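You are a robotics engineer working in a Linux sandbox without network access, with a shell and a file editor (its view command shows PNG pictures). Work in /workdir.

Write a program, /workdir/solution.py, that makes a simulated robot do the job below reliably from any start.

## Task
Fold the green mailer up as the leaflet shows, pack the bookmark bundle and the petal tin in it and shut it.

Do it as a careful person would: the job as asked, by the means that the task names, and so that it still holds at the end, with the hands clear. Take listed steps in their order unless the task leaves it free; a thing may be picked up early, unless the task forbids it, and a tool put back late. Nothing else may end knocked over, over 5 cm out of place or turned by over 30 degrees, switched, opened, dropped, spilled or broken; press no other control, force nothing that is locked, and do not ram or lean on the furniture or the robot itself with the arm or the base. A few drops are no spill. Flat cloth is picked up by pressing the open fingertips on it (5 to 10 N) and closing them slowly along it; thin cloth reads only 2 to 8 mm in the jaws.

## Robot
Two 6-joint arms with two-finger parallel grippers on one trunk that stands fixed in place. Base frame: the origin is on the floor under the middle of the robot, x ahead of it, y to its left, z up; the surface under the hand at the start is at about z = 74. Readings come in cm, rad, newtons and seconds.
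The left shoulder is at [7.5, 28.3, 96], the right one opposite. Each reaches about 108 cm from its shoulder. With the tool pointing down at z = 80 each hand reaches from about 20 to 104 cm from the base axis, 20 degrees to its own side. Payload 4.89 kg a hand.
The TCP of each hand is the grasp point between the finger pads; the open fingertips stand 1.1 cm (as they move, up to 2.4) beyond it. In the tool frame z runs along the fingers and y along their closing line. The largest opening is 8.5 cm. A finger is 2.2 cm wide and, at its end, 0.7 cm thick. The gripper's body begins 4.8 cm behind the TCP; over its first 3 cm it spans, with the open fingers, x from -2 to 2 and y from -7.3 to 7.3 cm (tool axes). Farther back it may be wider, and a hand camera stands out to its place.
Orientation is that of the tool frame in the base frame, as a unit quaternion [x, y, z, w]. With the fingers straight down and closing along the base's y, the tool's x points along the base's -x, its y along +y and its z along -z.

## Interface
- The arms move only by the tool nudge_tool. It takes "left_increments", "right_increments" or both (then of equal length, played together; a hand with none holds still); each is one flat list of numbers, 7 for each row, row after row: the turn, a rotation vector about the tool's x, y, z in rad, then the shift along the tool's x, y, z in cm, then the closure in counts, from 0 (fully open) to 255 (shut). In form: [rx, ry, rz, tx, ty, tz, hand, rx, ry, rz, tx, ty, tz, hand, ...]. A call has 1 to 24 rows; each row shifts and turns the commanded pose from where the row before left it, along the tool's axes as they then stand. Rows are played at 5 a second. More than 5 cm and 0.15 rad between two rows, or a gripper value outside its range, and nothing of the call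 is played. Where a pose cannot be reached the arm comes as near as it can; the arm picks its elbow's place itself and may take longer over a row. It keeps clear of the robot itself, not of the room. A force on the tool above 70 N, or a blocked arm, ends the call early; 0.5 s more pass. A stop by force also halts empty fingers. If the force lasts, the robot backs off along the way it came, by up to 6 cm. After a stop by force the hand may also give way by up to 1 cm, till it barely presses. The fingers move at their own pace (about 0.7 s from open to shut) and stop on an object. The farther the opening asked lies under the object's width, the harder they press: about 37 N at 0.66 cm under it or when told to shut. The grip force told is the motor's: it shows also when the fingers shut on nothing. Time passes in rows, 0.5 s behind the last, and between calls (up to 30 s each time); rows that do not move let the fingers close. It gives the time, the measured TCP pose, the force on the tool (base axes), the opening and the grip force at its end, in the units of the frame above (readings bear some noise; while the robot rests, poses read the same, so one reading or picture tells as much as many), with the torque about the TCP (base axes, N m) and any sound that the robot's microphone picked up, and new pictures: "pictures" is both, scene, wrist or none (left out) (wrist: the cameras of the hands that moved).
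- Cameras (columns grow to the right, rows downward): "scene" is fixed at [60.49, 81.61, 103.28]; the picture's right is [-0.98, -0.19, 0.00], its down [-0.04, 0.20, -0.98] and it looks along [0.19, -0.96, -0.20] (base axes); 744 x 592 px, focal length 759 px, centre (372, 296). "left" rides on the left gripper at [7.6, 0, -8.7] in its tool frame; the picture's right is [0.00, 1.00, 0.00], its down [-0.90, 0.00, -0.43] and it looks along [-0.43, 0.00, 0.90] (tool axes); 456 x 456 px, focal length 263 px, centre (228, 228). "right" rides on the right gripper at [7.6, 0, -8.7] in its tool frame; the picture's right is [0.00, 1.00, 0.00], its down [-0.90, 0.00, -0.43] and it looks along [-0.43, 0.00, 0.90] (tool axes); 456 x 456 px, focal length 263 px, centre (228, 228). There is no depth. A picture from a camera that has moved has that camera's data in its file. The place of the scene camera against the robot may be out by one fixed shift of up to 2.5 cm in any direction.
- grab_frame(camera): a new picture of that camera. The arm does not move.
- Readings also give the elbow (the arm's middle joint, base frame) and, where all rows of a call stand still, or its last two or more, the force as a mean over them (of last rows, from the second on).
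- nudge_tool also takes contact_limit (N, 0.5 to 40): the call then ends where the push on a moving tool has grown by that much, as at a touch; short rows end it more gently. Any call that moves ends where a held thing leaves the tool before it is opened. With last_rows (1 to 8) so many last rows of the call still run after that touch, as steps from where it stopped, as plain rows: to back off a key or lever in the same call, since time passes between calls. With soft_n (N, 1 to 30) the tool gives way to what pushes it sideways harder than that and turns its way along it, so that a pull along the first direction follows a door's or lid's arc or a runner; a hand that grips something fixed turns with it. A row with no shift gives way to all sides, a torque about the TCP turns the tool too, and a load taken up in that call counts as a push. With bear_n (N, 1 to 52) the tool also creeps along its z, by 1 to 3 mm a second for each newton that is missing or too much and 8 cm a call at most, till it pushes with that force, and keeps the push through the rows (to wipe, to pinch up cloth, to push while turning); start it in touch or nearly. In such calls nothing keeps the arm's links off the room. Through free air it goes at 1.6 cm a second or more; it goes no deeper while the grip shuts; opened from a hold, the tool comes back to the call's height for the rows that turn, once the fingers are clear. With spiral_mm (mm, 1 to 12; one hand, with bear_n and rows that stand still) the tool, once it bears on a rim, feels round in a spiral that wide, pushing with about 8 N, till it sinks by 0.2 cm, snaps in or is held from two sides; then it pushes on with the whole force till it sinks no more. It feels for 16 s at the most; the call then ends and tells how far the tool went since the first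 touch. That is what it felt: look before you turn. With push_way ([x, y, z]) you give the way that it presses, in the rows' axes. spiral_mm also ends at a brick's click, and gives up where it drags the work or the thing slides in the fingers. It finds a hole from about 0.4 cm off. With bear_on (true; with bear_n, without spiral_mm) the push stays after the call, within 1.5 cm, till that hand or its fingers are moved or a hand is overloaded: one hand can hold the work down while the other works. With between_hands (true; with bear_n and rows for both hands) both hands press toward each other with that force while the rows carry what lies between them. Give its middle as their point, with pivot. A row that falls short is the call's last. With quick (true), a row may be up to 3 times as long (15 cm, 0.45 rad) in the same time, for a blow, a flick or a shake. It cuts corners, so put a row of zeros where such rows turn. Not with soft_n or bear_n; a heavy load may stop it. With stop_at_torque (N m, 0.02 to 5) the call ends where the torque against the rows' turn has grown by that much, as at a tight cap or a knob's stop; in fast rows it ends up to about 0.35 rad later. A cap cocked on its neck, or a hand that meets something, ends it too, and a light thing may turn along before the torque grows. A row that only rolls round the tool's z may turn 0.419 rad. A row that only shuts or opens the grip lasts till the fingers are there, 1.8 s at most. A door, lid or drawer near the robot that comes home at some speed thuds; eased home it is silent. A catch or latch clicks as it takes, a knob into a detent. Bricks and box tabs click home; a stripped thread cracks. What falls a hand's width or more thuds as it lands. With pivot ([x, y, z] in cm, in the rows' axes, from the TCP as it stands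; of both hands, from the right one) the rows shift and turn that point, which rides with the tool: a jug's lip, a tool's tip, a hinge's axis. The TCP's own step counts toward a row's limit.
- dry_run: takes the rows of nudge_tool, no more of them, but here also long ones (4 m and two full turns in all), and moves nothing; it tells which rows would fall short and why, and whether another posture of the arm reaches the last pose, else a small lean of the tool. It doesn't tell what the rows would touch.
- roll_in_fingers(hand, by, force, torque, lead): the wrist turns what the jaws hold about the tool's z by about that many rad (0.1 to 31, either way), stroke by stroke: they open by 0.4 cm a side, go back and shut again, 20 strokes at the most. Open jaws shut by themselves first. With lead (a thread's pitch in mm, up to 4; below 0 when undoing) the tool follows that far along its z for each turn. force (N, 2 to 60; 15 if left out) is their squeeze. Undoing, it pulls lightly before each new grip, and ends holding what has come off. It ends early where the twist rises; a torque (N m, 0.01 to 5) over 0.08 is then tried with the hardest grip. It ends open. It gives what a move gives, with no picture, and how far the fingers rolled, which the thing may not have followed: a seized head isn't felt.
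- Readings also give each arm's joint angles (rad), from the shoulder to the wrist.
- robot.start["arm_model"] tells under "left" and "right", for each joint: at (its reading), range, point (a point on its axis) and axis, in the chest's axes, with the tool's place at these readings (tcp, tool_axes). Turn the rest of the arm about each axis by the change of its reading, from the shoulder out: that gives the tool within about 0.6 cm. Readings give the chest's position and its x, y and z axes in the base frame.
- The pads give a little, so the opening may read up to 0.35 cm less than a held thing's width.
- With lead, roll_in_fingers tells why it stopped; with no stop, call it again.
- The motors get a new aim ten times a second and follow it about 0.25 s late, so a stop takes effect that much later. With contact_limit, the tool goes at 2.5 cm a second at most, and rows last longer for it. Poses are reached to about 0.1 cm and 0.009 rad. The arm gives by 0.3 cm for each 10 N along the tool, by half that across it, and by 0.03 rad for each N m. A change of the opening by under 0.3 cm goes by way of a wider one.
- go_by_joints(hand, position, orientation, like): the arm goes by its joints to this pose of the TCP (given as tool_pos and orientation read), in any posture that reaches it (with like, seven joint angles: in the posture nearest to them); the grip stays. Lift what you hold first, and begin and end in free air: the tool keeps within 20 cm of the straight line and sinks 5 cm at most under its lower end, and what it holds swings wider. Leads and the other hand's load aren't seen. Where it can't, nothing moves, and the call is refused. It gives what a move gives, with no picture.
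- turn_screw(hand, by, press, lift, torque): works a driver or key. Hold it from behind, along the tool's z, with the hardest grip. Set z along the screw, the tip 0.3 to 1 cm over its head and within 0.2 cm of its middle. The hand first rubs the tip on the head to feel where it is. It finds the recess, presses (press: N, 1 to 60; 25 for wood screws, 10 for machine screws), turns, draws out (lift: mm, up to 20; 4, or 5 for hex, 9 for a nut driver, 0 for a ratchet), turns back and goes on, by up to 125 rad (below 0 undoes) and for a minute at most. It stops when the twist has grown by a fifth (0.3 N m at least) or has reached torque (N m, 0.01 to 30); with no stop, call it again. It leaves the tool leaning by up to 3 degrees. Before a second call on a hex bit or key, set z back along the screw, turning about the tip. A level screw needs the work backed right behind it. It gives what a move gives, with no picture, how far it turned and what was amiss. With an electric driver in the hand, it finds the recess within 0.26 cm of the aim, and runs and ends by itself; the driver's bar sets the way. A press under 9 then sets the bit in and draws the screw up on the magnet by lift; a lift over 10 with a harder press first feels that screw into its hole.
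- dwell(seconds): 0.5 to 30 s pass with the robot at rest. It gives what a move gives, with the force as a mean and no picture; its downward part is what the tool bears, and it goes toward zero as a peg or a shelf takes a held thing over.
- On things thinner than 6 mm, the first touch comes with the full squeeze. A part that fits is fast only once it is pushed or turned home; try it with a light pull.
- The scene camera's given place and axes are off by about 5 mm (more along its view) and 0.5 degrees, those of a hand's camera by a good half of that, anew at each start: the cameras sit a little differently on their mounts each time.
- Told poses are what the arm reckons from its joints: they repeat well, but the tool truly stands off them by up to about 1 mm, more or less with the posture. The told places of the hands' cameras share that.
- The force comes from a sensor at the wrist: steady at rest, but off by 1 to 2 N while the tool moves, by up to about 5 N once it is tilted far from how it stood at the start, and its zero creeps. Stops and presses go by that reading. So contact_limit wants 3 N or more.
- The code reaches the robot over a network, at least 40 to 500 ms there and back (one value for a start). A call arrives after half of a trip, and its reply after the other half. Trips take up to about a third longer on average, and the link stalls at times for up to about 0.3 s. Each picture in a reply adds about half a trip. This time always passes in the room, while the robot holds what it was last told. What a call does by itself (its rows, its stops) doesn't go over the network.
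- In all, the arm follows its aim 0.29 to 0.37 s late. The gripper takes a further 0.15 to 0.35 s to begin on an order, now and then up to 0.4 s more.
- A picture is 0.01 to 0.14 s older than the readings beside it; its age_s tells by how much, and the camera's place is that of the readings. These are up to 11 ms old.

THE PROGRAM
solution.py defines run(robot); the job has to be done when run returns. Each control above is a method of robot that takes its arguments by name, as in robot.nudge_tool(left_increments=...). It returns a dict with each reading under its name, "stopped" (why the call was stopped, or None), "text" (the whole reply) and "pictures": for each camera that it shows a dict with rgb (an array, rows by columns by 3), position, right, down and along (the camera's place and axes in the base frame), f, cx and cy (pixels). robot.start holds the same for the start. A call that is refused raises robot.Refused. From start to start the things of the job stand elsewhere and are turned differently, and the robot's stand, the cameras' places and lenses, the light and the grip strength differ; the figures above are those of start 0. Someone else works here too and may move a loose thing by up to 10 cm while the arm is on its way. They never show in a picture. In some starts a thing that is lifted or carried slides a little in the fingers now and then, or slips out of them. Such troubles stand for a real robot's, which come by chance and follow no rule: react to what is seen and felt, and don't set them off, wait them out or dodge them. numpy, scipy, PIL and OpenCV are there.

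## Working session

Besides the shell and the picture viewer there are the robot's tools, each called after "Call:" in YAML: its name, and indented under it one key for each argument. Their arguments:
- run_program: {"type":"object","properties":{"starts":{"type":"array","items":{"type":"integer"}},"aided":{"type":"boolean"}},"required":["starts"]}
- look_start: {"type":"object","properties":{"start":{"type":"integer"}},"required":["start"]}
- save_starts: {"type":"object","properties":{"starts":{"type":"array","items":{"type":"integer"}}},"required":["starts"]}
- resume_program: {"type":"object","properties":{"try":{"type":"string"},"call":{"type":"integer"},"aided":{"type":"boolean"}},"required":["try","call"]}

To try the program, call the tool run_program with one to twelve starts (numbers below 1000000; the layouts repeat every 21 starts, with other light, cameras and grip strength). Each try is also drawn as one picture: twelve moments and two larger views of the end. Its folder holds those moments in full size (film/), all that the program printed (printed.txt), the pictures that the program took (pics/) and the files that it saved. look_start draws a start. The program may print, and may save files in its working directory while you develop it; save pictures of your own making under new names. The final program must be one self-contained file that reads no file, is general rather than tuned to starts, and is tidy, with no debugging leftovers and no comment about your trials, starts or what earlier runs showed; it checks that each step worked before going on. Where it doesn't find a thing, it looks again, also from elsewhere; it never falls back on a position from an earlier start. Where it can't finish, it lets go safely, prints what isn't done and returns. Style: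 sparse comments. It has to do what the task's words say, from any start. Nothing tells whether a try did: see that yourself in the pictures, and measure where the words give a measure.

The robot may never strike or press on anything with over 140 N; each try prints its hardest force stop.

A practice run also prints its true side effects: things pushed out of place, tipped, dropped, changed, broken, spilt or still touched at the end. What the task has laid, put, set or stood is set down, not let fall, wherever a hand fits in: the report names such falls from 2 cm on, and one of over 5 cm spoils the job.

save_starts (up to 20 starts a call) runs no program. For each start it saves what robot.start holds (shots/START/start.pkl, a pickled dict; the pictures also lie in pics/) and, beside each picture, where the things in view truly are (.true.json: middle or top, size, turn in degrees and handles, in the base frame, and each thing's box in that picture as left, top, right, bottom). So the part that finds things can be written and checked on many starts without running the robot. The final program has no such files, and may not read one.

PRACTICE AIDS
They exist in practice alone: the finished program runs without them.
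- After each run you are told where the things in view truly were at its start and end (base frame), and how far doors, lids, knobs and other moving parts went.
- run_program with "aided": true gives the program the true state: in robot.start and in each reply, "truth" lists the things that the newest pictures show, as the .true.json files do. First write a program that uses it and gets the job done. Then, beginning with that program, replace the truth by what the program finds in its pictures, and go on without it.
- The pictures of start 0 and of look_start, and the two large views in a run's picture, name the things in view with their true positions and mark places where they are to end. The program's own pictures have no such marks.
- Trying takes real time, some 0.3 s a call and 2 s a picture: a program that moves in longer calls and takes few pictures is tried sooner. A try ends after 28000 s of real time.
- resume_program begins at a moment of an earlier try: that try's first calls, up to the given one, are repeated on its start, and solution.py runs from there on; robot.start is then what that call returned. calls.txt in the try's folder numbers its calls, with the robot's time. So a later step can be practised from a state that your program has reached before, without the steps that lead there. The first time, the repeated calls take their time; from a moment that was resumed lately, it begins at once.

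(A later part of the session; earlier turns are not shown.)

```bash
cd /workdir; ls; ls dev dev/p tmp | head -100; wc -l dev/p/*.py; cat dev/mk
```

```text
__pycache__
dev
pics
runs
shots
solution.py
start0
tmp
dev:
base0.py
lab.py
last
logs
mk
mock.py
ops0_proven.py
p
p_041
p_044
p_050
p_old
sheet.py
vis.py

dev/p:
core.py
dev.py
find.py
job.py
model.py
moves.py
ops0.py

tmp:
a.png
ck_B.json
ck_BOX.json
ck_C.json
ck_E1.json
ck_E2.json
ck_F.json
ck_S1.json
ck_S2.json
ck_SHUT.json
ck_SQ.json
ck_T.json
ck_TK.json
ck_W.json
ck_ears.json
ck_pin.json
ck_up-1.json
ck_up1.json
e.py
log.txt
m1
m1.txt
m2
m2.txt
m_0.1_32.txt
m_0.1_45.txt
m_0_18.txt
m_0_32.txt
mos.py
scenes.png
t.py
t1.py
t2.py
t3.py
t4.py
t5.py
top.py
x.py
  244 dev/p/core.py
  110 dev/p/dev.py
  167 dev/p/find.py
  588 dev/p/job.py
  247 dev/p/model.py
  156 dev/p/moves.py
  301 dev/p/ops0.py
 1813 total
#!/bin/bash
# mk "OPT updates" [run ck]   (mk final = no dev part)
cd /workdir; : > solution.py
for p in core model find moves job; do cat dev/p/$p.py >> solution.py; done
if [ "$1" != final ]; then
cat dev/p/dev.py >> solution.py; echo "OPT.update($1)" >> solution.py
if [ -n "$2" ]; then f=$(ls runs/$2*/ck_$3.json); echo "CK = json.loads('''$(cat $f)''')" >> solution.py; python3 -c "import json;print('resume','$(basename $(dirname $f))',json.load(open('$f'))['n'])"; fi
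[ -n "$EXTRA" ] && cat $EXTRA >> solution.py
fi
python3 -m py_compile solution.py
```

```bash
cd /workdir; cat dev/p/job.py
```

```text
SURVEY = [((72, 32), 0, 32, 56), ((88, 18), 0, 30, 48), ((80, 45), 50, 30, 48), ((52, 52), 60, 30, 48)]
BETWEEN_ARMS = vec(32, 6, 0)
OVERHANG_DEPTH, TURNING_DEPTH, WORK_DEPTH = 5.5, 15.0, 9.5
CARD, WALL = 0.32, 0.94


def latched(side):
    return {(name, side): 89.7 for name in ("outer", "top", "inner", "front ear", "back ear")}


class Job:
    def __init__(self, robot):
        self.arms = Arms(robot)
        self.mounts = {side: np.zeros(6) for side in NAME}
        self.box = self.edge = self.extent = self.near = self.far = self.bracing = None
        self.fast, self.brace_slack = {}, 0.0
        self.bundle = Thing("bookmark bundle", 13.0, 4.5, 1.7, 3.9)
        self.tin = Thing("petal tin", 5.2, 5.2, 1.9, 0.0)

    def steps(self):
        return [
            ("find the mailer and the things to pack", self.survey),
            ("make room for folding", self.make_room),
            ("bring the mailer to the table's edge", self.bring_blank),
            ("raise the front wall", self.raise_front),
            ("raise the back wall", self.raise_back),
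            ("turn the ears in", self.turn_ears),
            ("roll the side walls over the ears", self.roll_sides),
            ("pack the bookmark bundle", lambda: self.pack(self.bundle, CARD)),
            ("pack the petal tin", lambda: self.pack(self.tin, CARD + self.bundle.height)),
            ("fold the lid's wings and tuck flap", self.fold_lid_flaps),
            ("shut the lid", self.shut_lid),
        ]

    def insist(self, done, action, failure, tries=3):
        """Repeats an action, which ends with a look at the mailer, till it has worked."""
        for _ in range(tries):
            if done():
                return
            try:
                action()
            except Setback:
                self.let_go()
                self.look()
        if not done():
            raise Trouble(failure)

    # Moving

    def work(self, paths, **options):
        self.arms.move({side: [self.box.pose(pose, side) for pose in path] for side, path in paths.items()}, **options)

    def do(self, side, *path, **options):
        self.work({side: path}, **options)

    def press(self, side, pose, newtons):
        self.do(side, pose.raised(5), pose.raised(1))
        self.do(side, pose.raised(-newtons / STIFFNESS), speed=2.5)

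    def check_grip(self, side, thickness):
        if not thickness - 0.2 < self.arms.gap(side) < thickness + 0.4:
            raise Setback("the grip missed")

    def let_go(self):
        free = {side: self.arms.measured(side, min(self.arms.gap(side) + 2.5, FULL)) for side in NAME}
        self.arms.play({side: [pose, pose, pose, pose.backed(8)] for side, pose in free.items()}, speed=10)

    def travel(self, goals):
        """Takes hands to poses high above the table, rising first."""
        paths = {}
        for side, goal in goals.items():
            aim = self.arms.aim[side]
            paths[side] = [aim.raised(max(0, TABLE + 18 - aim.p[2])), goal]
        self.arms.move(paths, speed=22, swing=0.145)

    def rest(self, *sides):
        self.travel({side: self.bench().pose(Pose(vec(40, -23, 24), attitude(-90)), side) for side in sides})

    def within_reach(self, side, pose):
        """The table may end at a wall, which the right forearm has to stay off."""
        wall = max(self.extent[1], self.edge.local(shoulder(RIGHT))[0] + 16)
        return spare_reach(side, pose) > 0 and (side == LEFT or self.edge.local(pose.wrist)[0] + 19 < wall)

    def work_place(self, depth, yaw=None):
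        """A place between the arms, that far inside the table's edge; square to the edge if no yaw is given."""
        lateral = self.edge.local(BETWEEN_ARMS)[0]
        return Place(*self.edge.point(vec(lateral, depth, 0))[:2], self.edge.yaw if yaw is None else yaw)

    def bench(self, share=1.2):
        """Where to fold. At a slanting table, the mailer turns its side to the arm that has farther to reach."""
        turned = -share * wrap(self.edge.yaw + 90)
        return self.work_place(WORK_DEPTH + 0.03 * abs(turned), self.edge.yaw + turned)

    def share_out_work(self):
        slant = wrap(self.edge.yaw + 90)
        self.near, self.far = (RIGHT, LEFT) if slant < -15 else (LEFT, RIGHT)
        self.bracing = LEFT if slant > 15 else RIGHT

    # Looking

    def views(self, poses):
        self.travel(poses)
        return [View(self.arms.robot.grab_frame(camera=NAME[side])["pictures"][NAME[side]], self.mounts[side])
                for side in poses]

    def survey_views(self):
        for (x, y), inward, lean, distance in SURVEY:
            yield self.views({side: viewpoint(vec(x, -y * side, TABLE), 180 - inward * side, lean, distance)
                              for side in NAME})

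    def sight(self, side, target, *angle_and_distance):
        """A viewpoint, swung toward home as far as the arm needs."""
        pose, axis = viewpoint(target, *angle_and_distance), way(homeward(side, target) + 90)
        poses = [pose.turned(turn(axis, swing), target) for swing in range(0, 41, 5)]
        return next((pose for pose in poses if self.within_reach(side, pose)), poses[-1])

    def views_of_box(self, sides, distance):
        target = self.box.point(vec(0, 3, 3))
        return self.views({side: self.sight(side, target, 180 + 45 * side, 32, distance) for side in sides})

    def look(self, expected=None, sides=NAME, distance=42):
        expected = expected or {}
        self.box = self.box.folded(expected)
        for farther in (0, 0, 10):
            views = self.views_of_box(sides, distance + farther)
            box = measure(self.box, views, expected, self.fast)
            if confirmed(box, views, share=0.45):
                moved, self.box = np.linalg.norm(box.o - self.box.o), box
                if moved < 4:
                    return views
        raise Trouble("the mailer can't be made out")

    def look_at_blank(self):
        self.box = find_blank(self.views_of_box(NAME, 50))
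        self.box = self.box or next(filter(None, map(find_blank, self.survey_views())), None)
        if not self.box:
            raise Trouble("the mailer is out of sight")

    def survey(self):
        views = []
        for more in self.survey_views():
            views += more
            self.box = find_blank(views)
            self.edge, self.extent = self.box and find_table_edge(views, self.box) or (None, None)
            for thing in (self.bundle, self.tin):
                thing.place = thing.place or find_thing(thing, more)
            if self.edge and self.bundle.place and self.tin.place:
                return self.share_out_work()
        raise Trouble("not everything is in sight")

    def calibrate(self):
        """Finds how the cameras sit on the hands, from views all round the flat blank."""
        views = []
        for side in NAME:
            self.rest(-side)
            for bearing, lean in ((-90 * side, 6), (180, 12), (90 * side, 6)):
                views += self.views({side: self.sight(side, self.box.point(HUB), bearing, lean, 37)})
        self.box = fit(self.box, views, dict(x=2, y=2, yaw=5), list(self.mounts.values()))
        self.rest(LEFT)

    # Handling the things to pack

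    def spot(self, thing):
        """Finds the thing from close by, searching the table where it has gone. Gives the nearer hand."""
        for _ in range(4):
            top = thing.place.point(thing.height * UP)
            side = nearer_hand(top)
            self.rest(-side)
            place = find_thing(thing, self.views({side: self.sight(side, top, homeward(side, top), 5, 26, FULL)}))
            if place and np.linalg.norm(place.o - thing.place.o) < 4:
                thing.place = place
                return side
            thing.place = place or next(filter(None, (find_thing(thing, views) for views in self.survey_views())), thing.place)
        raise Trouble(f"the {thing.name} is out of sight")

    def draw_near(self, thing, side, home, shift):
        """Drags the thing under fingertips that lean toward home."""
        along = thing.place.M[:, 0]
        top = thing.place.point(thing.height * UP) + along * (along @ way(home)) * (thing.length - thing.width) / 2
        start = touching(top + 0.5 * way(home), -UP, attitude(home, 38, home), 1.0)
        self.arms.play({side: [start.moved(5 * UP + 2 * way(home)), start.raised(1.2)]})
        self.arms.play({side: [start.raised(-0.5)]}, speed=2, contact_limit=4)
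        start = self.arms.aim[side].raised(-0.15)
        self.arms.play({side: [start, start.moved(shift), start.moved(shift + 5 * UP)]}, speed=6)
        thing.place = Place(*(thing.place.o + shift)[:2], thing.place.yaw)

    def pick(self, thing):
        """Grips the thing from straight above and gives the hand that holds it."""
        for _ in range(6):
            side, place = self.spot(thing), thing.place
            home = homeward(side, place.o)
            camera = home if thing.round else min(place.yaw, place.yaw + 180, key=lambda yaw: abs(wrap(yaw - home)))
            grip = touching(place.point(0.6 * UP), -UP, attitude(camera), thing.width).opened(FULL)
            inward = unit(self.bench().point(20 * side * X) - place.o)
            short = next((k for k in range(20) if self.within_reach(side, grip.moved(k * inward + 6 * UP))), 20)
            if short:
                self.draw_near(thing, side, home, (short + 2) * inward)
                continue
            self.arms.move({side: [grip.raised(4)]})
            if not self.arms.play({side: [grip]}, contact_limit=6):
                self.arms.play({side: [grip.opened(0)]})
                if abs(self.arms.gap(side) - thing.width) < 0.6:
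                    return side
            free = self.arms.aim[side].opened(FULL)
            self.arms.move({side: [free, free.raised(5)]})
        raise Trouble(f"the {thing.name} can't be gripped")

    def carry(self, thing, side, *path):
        """Sets the held thing down at the end of the path; or back where it was, if it meets something too high."""
        path = [self.arms.aim[side], *path]
        for way_there in (path, path[::-1]):
            self.arms.play({side: way_there[1:-1]}, speed=14)
            if self.arms.gap(side) > 1:
                self.arms.play({side: [way_there[-1].raised(-1)]}, speed=2.5, contact_limit=4)
            if self.arms.gap(side) < 1 or self.arms.measured(side).p[2] < way_there[-1].p[2] + 1:
                break
        free = self.arms.measured(side, thing.width + 0.8)
        thing.place = Place(*free.p[:2], thing.place.yaw)
        self.arms.move({side: [free, free, free.raised(9)]}, speed=10)

    def room_at(self, points, side):
        """How far points lie from all that the mailer and the hands will sweep over, on that side of the bench."""
        x, y, _ = np.moveaxis(self.bench().local(points), -1, 0)
        room = [off_blank(place.local(points)) for place in self.route()]
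        return np.min(room + [np.hypot(x, y) - 28, np.hypot(np.maximum(side * x - 32, 0), y) - 3, side * x - 14], axis=0)

    def in_the_way(self, thing):
        return self.room_at(thing.place.point(thing.rim), nearer_hand(thing.place.o)).min() < 1.5

    def set_aside(self, thing, other):
        side = self.pick(thing)
        grip, rim = self.arms.aim[side], thing.place.point(thing.rim) - thing.place.o
        spots = self.edge.point(grid(np.arange(self.extent[0], self.extent[1]), np.arange(32), 0)).reshape(-1, 3)
        on_table = self.edge.local(spots[:, None] + rim).min(axis=1)[:, :2] > (self.extent[0] + 2, 3)
        spots = spots[on_table.all(axis=1) & (np.linalg.norm(spots - other.place.o, axis=1) > 16)]
        ends = [grip.moved(spot - thing.place.o) for spot in spots[self.room_at(spots[:, None] + rim, side).min(axis=1) > 3]]
        ends = [end for end in ends if self.within_reach(side, end.raised(16))] or [grip]
        end = min(ends, key=lambda end: np.linalg.norm(end.p - grip.p))
        self.carry(thing, side, grip.raised(1.2), end.raised(1.2), end)

    def make_room(self):
        for thing, other in itertools.permutations((self.bundle, self.tin)):
            for _ in range(4):
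                if self.in_the_way(thing):
                    self.set_aside(thing, other)
                    self.spot(thing)
            if self.in_the_way(thing):
                raise Trouble(f"no room for the {thing.name}")

    # Sliding the flat blank

    def route(self):
        """The blank's way to the table's edge. A long turn is made close to the edge, clear of what stands behind."""
        goal = self.work_place(OVERHANG_DEPTH)
        stops, swing = [self.box, goal], wrap(goal.yaw - self.box.yaw)
        if abs(swing) > 50:
            hub, yaws = self.work_place(TURNING_DEPTH).o, (self.box.yaw, goal.yaw - 40 * np.sign(swing))
            stops[1:1] = [Place(*(hub - turn(UP, yaw) @ HUB)[:2], yaw) for yaw in yaws]
        return [self.box] + [place for a, b in zip(stops, stops[1:]) for place in a.toward(b, HUB)[1:]]

    def followed(self, route, fingers):
        """The part of the route that these fingers can follow. Leaning ones would climb the card pushing outward."""
        farthest = dict.fromkeys(NAME, np.inf)
        for i, place in enumerate(route):
            tips = {side: in_notch(side, place, *finger) for side, finger in fingers.items()}
            if abs(wrap(azimuth(tips[LEFT].p - tips[RIGHT].p) - 90)) > 80:
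                return route[:i]
            for side, tip in tips.items():
                distance = -spare_reach(side, tip)
                outward = fingers[side][-1] and distance > farthest[side] + 1
                if outward or not self.within_reach(side, tip.raised(8)) or self.edge.local(tip.p)[1] < -5:
                    return route[:i]
                farthest[side] = min(farthest[side], distance)
        return route

    def slide_blank(self):
        """Cages the blank between two fingers that press lightly on the table, and slides it as far as they can."""
        def paths(places, lift=0.0, **options):
            return {side: [in_notch(side, place, *finger, **options).raised(lift - depth[side]) for place in places]
                    for side, finger in fingers.items()}

        route, depth = self.route(), dict.fromkeys(NAME, 0.14)
        pairs = cages(np.sign(wrap(route[-1].yaw - route[0].yaw)) or 1)
        choices = [{RIGHT: (*right, leaning == RIGHT), LEFT: (*left, leaning == LEFT)}
                   for leaning in (None, RIGHT, LEFT) for right, left in pairs]
        fingers = max(choices, key=lambda fingers: len(self.followed(route, fingers)))
        route = self.followed(route, fingers)
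        if len(route) < 2:
            raise Trouble("the mailer is out of reach")
        self.travel({side: path[0] for side, path in paths(route[:1], 8, clear=1.2).items()})
        free = {side: self.arms.force(side)[2] for side in NAME}
        self.arms.move(paths(route[:1], 1, clear=1.2), speed=10)
        self.arms.move(paths(route[:1], clear=1.2), speed=2)
        for side in NAME:
            depth[side] += np.clip((3 + free[side] - self.arms.force(side)[2]) / STIFFNESS, -0.08, 0.12)
        self.arms.move(paths(route[:1] * 2 + route), speed=8)
        self.arms.move(paths(route[-1:], 4, clear=1.2), speed=10)
        self.box = self.box.moved_to(route[-1])

    def lies_at(self, goal, across, deep, degrees):
        lateral, depth, _ = goal.local(self.box.o)
        return abs(lateral) < across and abs(depth) < deep and abs(wrap(self.box.yaw - goal.yaw)) < degrees

    def at_the_edge(self):
        return self.lies_at(self.work_place(OVERHANG_DEPTH), 3, 1.8, 10)

    def bring_blank(self):
        for _ in range(10):
            self.look_at_blank()
            if self.at_the_edge():
                return self.calibrate()
            try:
                self.slide_blank()
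            except Setback:
                self.let_go()
        raise Trouble("the mailer doesn't follow the fingers")

    # Folding the box

    def folded(self, name, degrees):
        return self.box.folds[name] >= degrees

    def push_front(self):
        if not self.at_the_edge():
            self.bring_blank()
        hold, start = base_press(), front_push(-28)
        self.work({self.near: [hold.raised(8)], self.far: [start.moved(vec(0, -5, 12))]})
        self.press(self.near, hold, 20)
        self.do(self.far, start.moved(-5 * Y), start, speed=10)
        self.do(self.far, *sweep(front_push, -28, 140), *[front_push(140)] * 2)
        self.do(self.far, *sweep(front_push, 140, 60, 12), front_push(60).moved(vec(4, -4, 8)))
        self.do(self.near, hold.raised(6), speed=10)
        self.look({"front": 72})

    def raise_front(self):
        self.insist(lambda: self.folded("front", 50), self.push_front, "the front wall stays down")

    def tow(self, goal):
        """Slides the mailer by its front wall."""
        def pull():
            angle = self.box.folds["front"] - 3
            self.rest(self.far)
            self.travel({self.near: self.box.pose(tow_grip(angle, 3.4).backed(9).raised(6), self.near)})
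            self.do(self.near, tow_grip(angle, 3.4).backed(9), tow_grip(angle, 3.4), tow_grip(angle, 0), speed=10)
            self.check_grip(self.near, CARD)
            self.arms.move({self.near: [place.pose(tow_grip(angle, 0), self.near) for place in self.box.toward(goal)]}, speed=10)
            self.box = self.box.moved_to(goal)
            self.do(self.near, tow_grip(angle, 3.4), tow_grip(angle, 3.4).backed(9), speed=10)
            self.look({"front": angle})

        self.insist(lambda: self.lies_at(goal, 2.5, 2, 7), pull, "the mailer can't be slid")

    def push_back(self):
        overhang = azimuth(shoulder(self.far) - self.bench().o) + 23 * self.far
        self.tow(self.work_place(WORK_DEPTH - 0.5, overhang - 90))
        start, leans = back_push(-6), [pose.raised(-1.1) for pose in sweep(rolling_press, 15, 48, 5)]
        self.rest(self.far)
        self.work({self.near: [rolling_press(15).raised(12)], self.far: [start.moved(vec(0, 5, 14))]})
        self.press(self.near, rolling_press(15), 22)
        self.work({self.far: [start.moved(4 * Y), start], self.near: leans}, speed=12)
        self.do(self.far, *sweep(back_push, 0, 138, 5.5))
        self.do(self.far, *sweep(back_push, 138, 100), back_push(100).moved(8 * Y), back_push(100).moved(vec(0, 14, 12)))
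        self.do(self.near, *leans[::-1], rolling_press(10).raised(-1.1))
        self.do(self.near, rolling_press(10).raised(12), speed=10)
        self.look({"back": 64, "front": 58})

    def raise_back(self):
        self.insist(lambda: self.folded("back", 48), self.push_back, "the back wall stays down")

    def square_up(self, **options):
        self.tow(self.bench(**options))
        self.rest(RIGHT, LEFT)

    def grab_front(self, side, angle):
        self.do(side, front_grip(angle, 5).backed(9))
        self.do(side, front_grip(angle, 5), front_grip(angle, 0), speed=10)
        self.check_grip(side, CARD)

    def drop_front(self, side, angle):
        self.do(side, front_grip(angle, 0), front_grip(angle, 3.5), front_grip(angle, 3.5).backed(9), speed=10)

    def push_ears(self, side):
        self.square_up()
        self.grab_front(-side, self.box.folds["front"])
        self.do(-side, front_grip(82, 0).raised(-0.6), speed=5)
        for name, push, back in (("back ear", back_ear_push, 12), ("front ear", front_ear_push, 8)):
            if not self.folded((name, side), 76):
                self.do(side, push(-35).backed(back), push(-35))
                self.do(side, *sweep(push, -35, 165, 9.6))
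                self.do(side, *sweep(push, 165, 68, 14), push(68).backed(back))
        self.drop_front(-side, 75)
        self.look({("back ear", side): 85, ("front ear", side): 85, "front": 73, "back": 58})

    def turn_ears(self):
        for side in (self.near, self.far):
            self.insist(lambda: self.folded(("back ear", side), 76) and self.folded(("front ear", side), 76),
                        lambda: self.push_ears(side), "an ear stays out")

    def square_walls(self, side):
        """Sets both walls just short of upright, and leaves the other hand holding its side's ears together."""
        def braced(angle, roll):
            return brace(angle, roll).moved(self.brace_slack * Y)

        self.grab_front(-side, self.box.folds["front"])
        self.work({side: [braced(50, 19).backed(9).raised(8), braced(50, 19).backed(9)],
                   -side: [front_grip(92, 0).raised(-0.5)]})
        self.do(side, *sweep(lambda angle: braced(angle, 19), 50, 87, 6), speed=10)
        free = self.arms.force(side)[2]
        for depth in (0.3, 0.6, 0.85, 1.1, 1.35):
            self.do(side, *[braced(87, 12).raised(-depth)] * 2, swing=0.05, speed=3)
            if self.arms.force(side)[2] > free + 9:
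                break
        self.do(-side, front_grip(92, 0), front_grip(92, 3), front_grip(92, 3).backed(9), speed=10)
        self.do(-side, ear_grip(2.6).backed(9))
        self.do(-side, ear_grip(2.6).raised(0.8), ear_grip(2.6), speed=8)
        self.do(-side, *[ear_grip(0)] * 2)
        self.do(-side, ear_grip(0).raised(-0.6), speed=3)
        self.do(side, braced(82, 20), braced(82, 20).backed(9), braced(82, 20).backed(9).raised(8), speed=10)
        self.check_grip(-side, CARD)
        self.grab_front(side, 92)
        self.do(side, *[front_grip(86, 0)] * 3, swing=0.04)
        self.drop_front(side, 86)
        self.look({"front": 86, "back": 87, ("back ear", -side): 90, ("front ear", -side): 90}, [side], 32)
        if self.folded("back", 78):
            self.brace_slack += 0.05 * (self.box.folds["back"] - 86.5)
        if not all(81.5 < self.box.folds[name] < 90 for name in ("front", "back")):
            raise Setback("the walls aren't upright")

    def lift_flap(self, side, hold, pivot):
        """The holding hand tilts the mailer so that a finger gets under the flat side flap and raises it."""
        under = Pose(vec(20.3, -0.5, 0.65), attitude(-90, 45, 0))
        tilted = hold.turned(turn(Y, np.degrees(3.8 / (21.5 + pivot))), pivot * X)
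        self.do(side, under.moved(vec(4, -4, 20)))
        self.work({side: [under.moved(vec(4, 0, 10)), under.moved(4 * X)], -side: [tilted]})
        self.do(side, under, speed=10)
        self.do(-side, hold.raised(-0.5), speed=5, swing=0.04)
        self.do(side, *sweep(flap_push, 15, 92, 6))

    def seat_tabs(self, side):
        """Squeezes the rolled wall lightly and strokes down it, which draws its tabs into their slots."""
        clamp = roll_push(180).opened(WALL - 0.32)
        for lift in (0, 0.3, 0.6):
            self.do(side, *[clamp.opened(0).raised(lift)] * 3)
            if self.arms.gap(side) < WALL + 0.15:
                self.do(side, clamp, clamp)
                self.do(side, clamp.raised(-1.7), speed=1.5)
                self.do(side, *[clamp.raised(-1).opened(2)] * 2)
                return

    def roll_side(self, side, hold, pivot):
        """Rolls a side wall in till its tabs click, and presses it home. The other hand holds the mailer."""
        start, clicks = 70 if self.folded(("outer", side), 25) else 5, self.arms.clicks
        if start == 5:
            self.lift_flap(side, hold, pivot)
        else:
            self.do(side, roll_push(start).moved(vec(10, -4, 10)), roll_push(start).moved(vec(10, 0, 0.5)))
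        for unrolling in ([], sweep(roll_push, 165, 120), sweep(roll_push, 165, 120)):
            self.do(side, *unrolling, *sweep(roll_push, 120 if unrolling else start, 180, 6.5))
            self.seat_tabs(side)
            if self.arms.clicks > clicks:
                break
        self.do(side, roll_push(180).opened(2).backed(7), speed=10)
        self.press(side, top_press(), 30)
        self.do(side, *[top_press().raised(-30 / STIFFNESS)] * 5, top_press().raised(5), speed=10)

    def rolled(self, side):
        return self.folded(("outer", side), 82) and self.box.folds["top", side] + self.box.folds["inner", side] > 165

    def latch_side(self, side, hold, pivot):
        clicks = self.arms.clicks
        for _ in range(3):
            self.roll_side(side, hold, pivot)
            if self.arms.clicks > clicks:
                return
            self.look(latched(side), [side], 32)
            if self.rolled(side):
                return

    def roll_first(self, side):
        self.square_up(share=0.4)
        self.square_walls(side)
        self.latch_side(side, ear_grip(0), 21.5)
        self.do(-side, ear_grip(0), ear_grip(2), ear_grip(2), ear_grip(2).backed(9), speed=10)
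        self.look(latched(side) | {("front ear", -side): 85, ("back ear", -side): 85})

    def roll_second(self, side):
        self.square_up()
        self.grab_wall(-side)
        self.latch_side(side, wall_grip(0), 9.47)
        self.drop_wall(-side)
        self.look(latched(side))

    def roll_sides(self):
        for side, roll in ((self.bracing, self.roll_first), (-self.bracing, self.roll_second)):
            self.insist(lambda: self.rolled(side), lambda: roll(side), f"the {NAME[side]} wall doesn't latch", 5)
            self.box, self.fast = self.box.folded(latched(side)), self.fast | latched(side)

    # Packing

    def pack(self, thing, height):
        R = attitude(-90) if thing.round else attitude(0, 5, -90)
        inside = touching(vec(0, -0.1, height + 0.6), -UP, R, thing.width).opened(0)
        above = inside.raised(8.5 - height)
        for _ in range(4):
            self.tow(self.bench())
            side = self.pick(thing)
            beside = above.moved(vec(20, -3, 0))
            path = [self.box.pose(pose, side) for pose in (beside.raised(-6), beside, above.moved(-1.5 * Y), above, inside)]
            self.carry(thing, side, self.arms.aim[side].raised(1.2), *path)
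            self.arms.move({side: [self.arms.aim[side].moved(self.box.M @ vec(4 * side, -8, 6))]})
            place = find_thing(thing, self.look(), TABLE + height)
            if place and (np.abs(self.box.local(place.point(thing.rim))[:, :2]) < (8.8, 5.9)).all():
                return
        raise Trouble(f"the {thing.name} doesn't get in")

    # Shutting

    def grab_wall(self, side):
        self.do(side, wall_grip(2.8).backed(8))
        self.do(side, wall_grip(2.8), wall_grip(0), wall_grip(0).raised(-0.4), speed=10)
        self.check_grip(side, WALL)

    def drop_wall(self, side):
        self.do(side, wall_grip(0), wall_grip(2.8), wall_grip(2.8), wall_grip(2.8).backed(8), speed=10)

    def push_wing(self, side):
        R, t = self.box.frames()["lid"]
        lean = (self.box.local(R @ (PANELS["lid"].corners[0] + 6 * Y) + t) - LID_HINGE - 6 * lid_axes(-3)[0]) * Y
        start = wing_push(-25).moved(lean)
        self.do(side, start.moved(vec(5, -8, 4)), start.moved(vec(5, 0, 2)), start)
        self.do(side, *[pose.moved(lean) for pose in sweep(wing_push, -25, 175, 7)])
        self.do(side, *[pose.moved(lean) for pose in sweep(wing_push, 175, 75, 12)], wing_push(75).moved(vec(3, -8, 2)))

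    def bend_tuck(self):
        start, end = tuck_grip(self.box.folds["tuck"], 3.5), tuck_grip(50, 3)
        self.do(self.near, start.moved(vec(8, -9, 3)), start.moved(vec(5, -4, 6)), start.backed(6))
        self.do(self.near, start, start.opened(0), start.opened(0), speed=10)
        self.check_grip(self.near, CARD)
        self.do(self.near, *sweep(lambda angle: tuck_grip(angle, 0), self.box.folds["tuck"], 82, 5.2))
        self.do(self.near, *sweep(lambda angle: tuck_grip(angle, 0), 82, 50, 7), end, end, end.backed(7), end.backed(7).raised(8))

    def push_lid_flaps(self):
        self.square_up()
        self.grab_wall(self.near)
        if not self.folded(("wing", self.far), 78):
            self.push_wing(self.far)
        self.grab_wall(self.far)
        self.drop_wall(self.near)
        if not self.folded(("wing", self.near), 78):
            self.push_wing(self.near)
        if not self.folded("tuck", 28):
            self.bend_tuck()
        self.drop_wall(self.far)
        self.look({("wing", self.far): 87, ("wing", self.near): 88, "tuck": 41, "lid": 0})

    def fold_lid_flaps(self):
        self.insist(lambda: all(self.folded(("wing", side), 78) for side in NAME) and self.folded("tuck", 28),
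                    self.push_lid_flaps, "a flap of the lid stays out")

    def push_lid(self):
        shift = Y * (5.65 + 5.8 * cos(self.box.folds["back"]) - LID_HINGE[1])
        lid, tuck = self.box.folds["lid"] + self.box.folds["back"] - 90, self.box.folds["tuck"]
        self.rest(self.far)
        self.press(self.far, wall_press(), 18)
        bending = [pose.moved(shift) for pose in sweep(lambda angle: tuck_push(angle, lid), tuck - 12, tuck_at(lid))]
        self.do(self.near, bending[0].raised(6), bending[0])
        self.do(self.near, *bending, speed=8)
        self.do(self.near, *[pose.moved(shift) for pose in sweep(lid_push, lid, 90, 2.7)], speed=8)
        self.do(self.near, lid_push(90).moved(shift + 8 * UP), speed=10)
        self.do(self.far, wall_press().raised(8), speed=10)
        self.look({"lid": 179 - self.box.folds["back"], "tuck": 85})

    def shut_lid(self):
        self.insist(lambda: self.folded("lid", 166 - self.box.folds["back"]), self.push_lid, "the lid stays open")


def run(robot):
    job = Job(robot)
    steps = job.steps()
    for i, (_, step) in enumerate(steps):
        try:
            step()
        except (Trouble, robot.Refused) as trouble:
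            job.let_go()
            print(f"Gave up: {trouble}. Not done: {'; '.join(what for what, _ in steps[i:])}.")
            return
```

```bash
cd /workdir; cat dev/p/core.py dev/p/moves.py
```

```text
import itertools
import re

import cv2
import numpy as np
from scipy import ndimage
from scipy.spatial.transform import Rotation

TABLE = 74.0
TIP = 2.4
FULL = 8.53
STIFFNESS = 20.0
RIGHT, LEFT = 1, -1
NAME = {RIGHT: "right", LEFT: "left"}
X, Y, UP = np.eye(3)
HALF = 0.15
GREEN, PINK = 0.06, 0.12


class Trouble(Exception):
    pass


class Setback(Trouble):
    pass


def vec(*values):
    return np.array(values, float)


def unit(v):
    return v / np.linalg.norm(v)


def cos(degrees):
    return np.cos(np.radians(degrees))


def sin(degrees):
    return np.sin(np.radians(degrees))


def wrap(degrees):
    return (degrees + 180) % 360 - 180


def ramp(x, xs, ys):
    return float(np.interp(x, xs, ys))


def way(azimuth):
    return np.stack([cos(azimuth), sin(azimuth), 0 * azimuth], axis=-1)


def azimuth(v):
    return np.degrees(np.arctan2(v[1], v[0]))


def turn(axis, degrees):
    return Rotation.from_rotvec(np.asarray(axis, float) * np.radians(degrees)).as_matrix()


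def attitude(camera, lean=0.0, toward=0.0):
    """Fingers down, the hand's camera on the given side, the wrist leaning toward an azimuth."""
    return turn(way(toward + 90), lean) @ turn(UP, camera) @ np.diag([1.0, -1.0, -1.0])


def reach_of_fingers(gap):
    """How far the fingertips stand behind their place when shut."""
    return np.sqrt(5.715 ** 2 - (gap / 2 - 0.55) ** 2) - 5.69


class Pose:
    """Where the ends of the shut fingers are, the tool's axes, and the opening."""

    def __init__(self, p, R, gap=0.0):
        self.p, self.R, self.gap = np.asarray(p, float), R, gap

    @property
    def tcp(self):
        return self.p - TIP * self.R[:, 2]

    @property
    def wrist(self):
        return self.p - 26.6 * self.R[:, 2]

    def moved(self, shift):
        return Pose(self.p + shift, self.R, self.gap)

    def raised(self, height):
        return self.moved(UP * height)

    def backed(self, length):
        return self.moved(-length * self.R[:, 2])

    def opened(self, gap):
        return Pose(self.p, self.R, gap)

    def turned(self, R, about):
        return Pose(about + R @ (self.p - about), R @ self.R, self.gap)


def touching(point, push, R, gap=0.0):
    """The pose in which the fingertips, pushing along push, just touch a face at point."""
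    n = R.T @ unit(push)
    ahead = reach_of_fingers(gap)
    corners = [vec(x, y * (gap / 2 + thick), ahead - back)
               for x in (-1, 1) for y in (-1, 1) for thick, back in ((0.6, 0.05), (1.2, 0.7))]
    lead = max(c @ n for c in corners)
    return Pose(point - lead * unit(push), R, gap)


def shoulder(side):
    return vec(6, -42 * side, 96)


def nearer_hand(point):
    return min(NAME, key=lambda side: np.linalg.norm(point - shoulder(side)))


def homeward(side, point):
    """The azimuth from a point to where that hand has most room."""
    return azimuth(vec(40, -20 * side, 0) - point)


def spare_reach(side, pose):
    return 89 - np.linalg.norm(pose.wrist - shoulder(side))


def viewpoint(target, bearing, lean, distance, gap=0.0):
    """The pose in which the hand's camera sees the target from that side and distance."""
    R = attitude(bearing, lean, bearing)
    return Pose(target - R @ (distance * vec(-0.12, 0, 1) + vec(7.6, 0, -8.7 - TIP)), R, gap)


class Place:
    """A frame on the table. The mailer's has x to its right side and y to its lid."""

    def __init__(self, x, y, yaw):
        self.o, self.yaw, self.M = vec(x, y, TABLE), yaw, turn(UP, yaw)

    def point(self, p):
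        return self.o + np.asarray(p, float) @ self.M.T

    def local(self, p):
        return (p - self.o) @ self.M

    def pose(self, pose, side):
        """A pose of this frame in the base frame; mirrored for the left side."""
        mirror = np.diag([side, 1.0, 1.0])
        return Pose(self.point(mirror @ pose.p), self.M @ mirror @ pose.R @ np.diag([1.0, side, 1.0]), pose.gap)

    def toward(self, goal, about=np.zeros(3)):
        """The places on the way to goal, turning about a point of this frame."""
        start, shift, swing = self.point(about), goal.point(about) - self.point(about), wrap(goal.yaw - self.yaw)
        places = []
        for t in np.linspace(0, 1, int(max(np.linalg.norm(shift) / 2, abs(swing) / 5)) + 2):
            yaw = self.yaw + t * swing
            places.append(Place(*(start + t * shift - turn(UP, yaw) @ about)[:2], yaw))
        return places


class Arms:
    def __init__(self, robot):
        self.robot, self.now, self.clicks, self.left_over = robot, robot.start, 0, {}
        self.aim = {side: self.measured(side, FULL) for side in NAME}

    def read(self, side, what):
        return np.array(self.now[f"{NAME[side]}_{what}"], float)

    def measured(self, side, gap=None):
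        R = Rotation.from_quat(self.read(side, "orientation")).as_matrix()
        return Pose(self.read(side, "tool_pos") + TIP * R[:, 2], R, self.gap(side) if gap is None else gap)

    def gap(self, side):
        return float(self.read(side, "finger_gap"))

    def force(self, side):
        return self.read(side, "wrist_force")

    @staticmethod
    def lean_and_heading(side, pose):
        """The heading is counted so that the wrist's last joint never has to pass its stop."""
        up = -pose.R[:, 2]
        axis = np.cross(UP, up)
        lean = axis / max(np.linalg.norm(axis), 1e-9) * np.arccos(np.clip(up[2], -1, 1))
        heading = azimuth(Rotation.from_rotvec(-lean).apply(pose.R[:, 0]))
        out = pose.wrist - shoulder(side)
        middle = azimuth(out) - side * np.degrees(np.arcsin(13.3 / max(np.hypot(*out[:2]), 20))) + 180
        return lean, middle + wrap(heading - middle)

    def steps(self, side, path, stride, swing):
        out, a = [], self.aim[side]
        for b in path:
            (lean_a, head_a), (lean_b, head_b) = self.lean_and_heading(side, a), self.lean_and_heading(side, b)
            if abs(wrap(head_b - head_a)) < 20:
                head_b = head_a + wrap(head_b - head_a)
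            leaning, turning = np.linalg.norm(lean_b - lean_a), np.radians(abs(head_b - head_a))
            coupling = max(np.linalg.norm(lean_a), np.linalg.norm(lean_b))
            angle = np.sqrt(leaning ** 2 + turning ** 2 + coupling * leaning * turning)
            n = max(1, int(np.ceil(max(np.linalg.norm(b.p - a.p) / stride, angle / swing) - 1e-6)))
            for t in np.arange(1, n + 1) / n:
                R = Rotation.from_rotvec(lean_a + t * (lean_b - lean_a)).as_matrix()
                out.append(Pose(a.p + t * (b.p - a.p), R @ attitude(head_a + t * (head_b - head_a)), b.gap))
            a = b
        return out

    def rows(self, side, steps):
        out, a = [], self.aim[side]
        for b in steps:
            out += [*Rotation.from_matrix(a.R.T @ b.R).as_rotvec(), *(a.R.T @ (b.tcp - a.tcp)),
                    round(255 * np.clip(1 - b.gap / FULL, 0, 1))]
            a = b
        return [float(v) for v in out]

    def play(self, paths, speed=18.0, swing=0.12, **options):
        """Moves the hands along their paths together. Gives why it was stopped, if it was."""
        plan = {side: self.steps(side, path, speed / 5, swing) for side, path in paths.items()}
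        n = max(map(len, plan.values()))
        plan = {side: steps + steps[-1:] * (n - len(steps)) for side, steps in plan.items()}
        for i in range(0, n, 24):
            part = {side: steps[i:i + 24] for side, steps in plan.items()}
            rows = {f"{NAME[side]}_increments": self.rows(side, steps) for side, steps in part.items()}
            self.now = self.robot.nudge_tool(**rows, **options)
            self.clicks += self.now["text"].count("click")
            why = self.now["stopped"] or "out of reach" in self.now["text"] and "out of reach"
            if why:
                row = min(i + int(next(iter(re.findall(r"row (\d+)", why)), 1)), n)
                self.left_over = {side: plan[side][row - 1:] if side in plan else [self.aim[side]] for side in NAME}
                self.aim = {side: self.measured(side, path[0].gap) for side, path in self.left_over.items()}
                return why
            self.aim.update({side: steps[-1] for side, steps in part.items()})
        return None

    def move(self, paths, **options):
        """Like play, where nothing should stop the hands. It goes on where card springs out of the fingers."""
        for _ in range(4):
            why, paths = self.play(paths, **options), self.left_over
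            if not why:
                return
            if "left the tool" not in why:
                break
        raise Setback(why)


FRONT_HINGE, BACK_HINGE, LID_HINGE = vec(0, -5.65, HALF), vec(0, 5.65, HALF), vec(0, 5.95, 5.94)
LID_LENGTH = 10.92
HUB = vec(0, 4.7, 0)


def sweep(pose_at, start, end, step=8.0):
    return [pose_at(a) for a in np.linspace(start, end, int(abs(end - start) / step) + 2)]


def notch(x, y, slope=0.0):
    """An inner corner of the blank's outline, and the outward normals of its two edges."""
    return vec(x, y, 0), np.array([np.sign(x) * X, unit(vec(np.sign(x) * slope, np.sign(y), 0)), UP])


def cages(sense):
    """Pairs of opposite notches in which two fingers can turn the blank in that sense."""
    pairs = [(notch(14.2 * sense, -5.77), notch(-14.2 * sense, 5.77))]
    pairs += [(notch(14.2 * s, -5.77), notch(-8.25 * s, 21.72, 0.36)) for s in (1, -1)]
    return pairs + [pair[::-1] for pair in pairs]


def in_notch(side, place, corner, normals, leaning, clear=0.15):
    """Shut fingers that stand on the table in a notch: upright, or leaning toward their shoulder."""
    home = azimuth(shoulder(side) - place.point(corner))
    R = attitude(home, 30 * leaning, home)
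    size = np.abs(normals @ turn(UP, home - place.yaw)) @ vec(0.35 if leaning else 1.1, 0.55, 0)
    spot = place.point(corner + np.linalg.solve(normals, size + vec(clear, clear, 0)))
    return Pose(spot + leaning * (0.17 * way(home) - 1.1 * R[:, 0]), R)


# The poses below are the right hand's, in the mailer's frame. The left hand's are their mirror images.

def on_panel(hinge, out, up, angle, r, R):
    """Fingertips behind a panel that has swung from out toward up, r from its hinge."""
    along, push = out * cos(angle) + up * sin(angle), up * cos(angle) - out * sin(angle)
    return touching(hinge + r * along - HALF * push, push, R)


def base_press():
    return touching(vec(0, 2.5, 2 * HALF), -UP, attitude(0, 30, 30))


def front_push(angle):
    R = attitude(-90, ramp(angle, (0, 140), (45, 20)), -90)
    return on_panel(FRONT_HINGE + 3 * X, -Y, UP, angle, ramp(angle, (0, 140), (5.2, 4.0)), R)


def tow_grip(angle, gap):
    return Pose(FRONT_HINGE + 1.5 * UP, attitude(180), gap).turned(turn(X, 90 - angle), FRONT_HINGE)


def front_grip(angle, gap):
    return Pose(FRONT_HINGE + vec(4.3, 0, 2.0), attitude(0, 25, 0), gap).turned(turn(X, 90 - angle), FRONT_HINGE)


def rolling_press(lean):
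    spot = vec(0, -2.4, 2 * HALF)
    return Pose(spot + Y, attitude(-90)).turned(turn(X, lean), spot)


def back_push(angle):
    R = attitude(90, ramp(angle, (10, 50, 90, 138), (45, 65, 50, 30)), 90)
    return on_panel(BACK_HINGE, Y, UP, angle, ramp(angle, (55, 105), (21.0, 8.5)), R)


def back_ear_push(angle):
    wall = ramp(angle, (0, 40, 100, 160), (72, 77, 72, 59))
    R = attitude(0, ramp(angle, (40, 160), (42, 20)), ramp(angle, (0, 50, 160), (12, 0, -70)))
    hinge = BACK_HINGE + vec(9, 1.5 * cos(wall), 1.5 * sin(wall))
    return on_panel(hinge, X, vec(0, -sin(wall), cos(wall)), angle, 3.5, R)


def front_ear_push(angle, wall=82):
    hinge = FRONT_HINGE + vec(9, -2 * cos(wall), 2 * sin(wall))
    return on_panel(hinge, X, vec(0, sin(wall), cos(wall)), angle, 3.3, attitude(-90, 90 - wall, -90))


def ear_grip(gap):
    return Pose(vec(9.08, 0.95, 0.82), attitude(-90, 28, -90), gap)


def brace(angle, roll):
    """The open hand lies on its side with one finger behind the back wall and the other over the base."""
    R = turn(X, -roll) @ attitude(180, 77, 0)
    corner = R @ vec(-1.1, FULL / 2, reach_of_fingers(FULL))
    return Pose(vec(7.9, 5.76, 3.3) - corner, R, FULL).turned(turn(X, angle - 87), BACK_HINGE)


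def flap_push(angle):
    R = turn(X, ramp(angle, (20, 70), (0, 9))) @ attitude(-90, 45, 0)
    return on_panel(vec(9.32, -0.5, HALF), X, UP, angle, 11.0, R)


def roll_push(angle):
    """The inner finger rolls the inner wall over the ears while the outer one stays behind the outer wall."""
    top, lean = min(0.8 * angle, 90), ramp(angle, (45, 90, 135, 170), (45, 25, 10, 0))
    R = attitude(-90, lean, 0)
    along, push = vec(-sin(angle), 0, cos(angle)), vec(-cos(angle), 0, -sin(angle))
    across = vec(cos(lean), 0, -sin(lean))
    lead = max(0, *(-(thick * across + back * R[:, 2]) @ push for thick, back in ((0.6, 0.05), (1.2, 0.7))))
    edge = vec(9.32 - 0.67 * sin(top), -0.5, 5.96 + 0.67 * cos(top)) + 4.4 * along - (HALF + lead) * push
    gap = max(0.0, (9.47 + ramp(angle, (135, 180), (0.3, 0)) - edge[0]) / cos(lean))
    return Pose(edge + across * gap / 2 - R[:, 2] * reach_of_fingers(gap), turn(X, 9) @ R, gap)


def top_press():
    return touching(vec(8.8, -0.5, 6.11), -UP, roll_push(180).R)


def wall_grip(gap):
    return Pose(vec(8.98, -2.5, 2.2), attitude(-90, 18, -90), gap)


def wall_press():
    R = attitude(0, 15, 0)
    return Pose(vec(9.47, -2.5, 6.15) + 0.5 * R[:, 0], R)


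def lid_axes(angle):
    return vec(0, -sin(angle), cos(angle)), vec(0, -cos(angle), -sin(angle))


LID_END = LID_HINGE + LID_LENGTH * lid_axes(-3)[0]


def wing_push(angle):
    along, inward = lid_axes(-3)
    R = attitude(-90, 25, ramp(angle, (0, 60, 170), (15, 0, -80)))
    return on_panel(LID_HINGE + 8.2 * X + 5.8 * along, X, inward, angle, 3.7, R)


def tuck_grip(angle, gap):
    return Pose(LID_END + X + 2 * UP, attitude(0, 20, 0), gap).turned(turn(X, angle - 3), LID_END)


def tuck_at(lid):
    return ramp(lid, (0, 55, 66, 74, 90), (105, 108, 108, 100, 90))


def lid_push(lid, gap=4.1):
    """One finger leads the lid down while the other keeps the tuck bent in."""
    tuck, lean = tuck_at(lid), ramp(lid, (20, 55, 63, 74, 90), (0, 22, 22, 10, 0))
    down, behind = lid_axes(lid + tuck)
    drop = (HALF * cos(tuck) - HALF + gap * cos(lid - lean)) / sin(tuck)
    front = LID_HINGE + 2 * X + LID_LENGTH * lid_axes(lid)[0] + drop * down - HALF * behind
    R = attitude(0, lean, -90)
    return Pose(front + vec(0, cos(lean), sin(lean)) * gap / 2 - R[:, 2] * reach_of_fingers(gap), R, gap)


def tuck_push(angle, lid):
    """The front finger bends the tuck in till the hand stands ready to lead the lid down."""
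    end, crease = lid_push(lid), LID_HINGE + LID_LENGTH * lid_axes(lid)[0]
    tip = end.p + end.R[:, 1] * (end.gap / 2 + 0.3)
    return end.moved(crease + turn(X, angle - tuck_at(lid)) @ (tip - crease) - tip)
```

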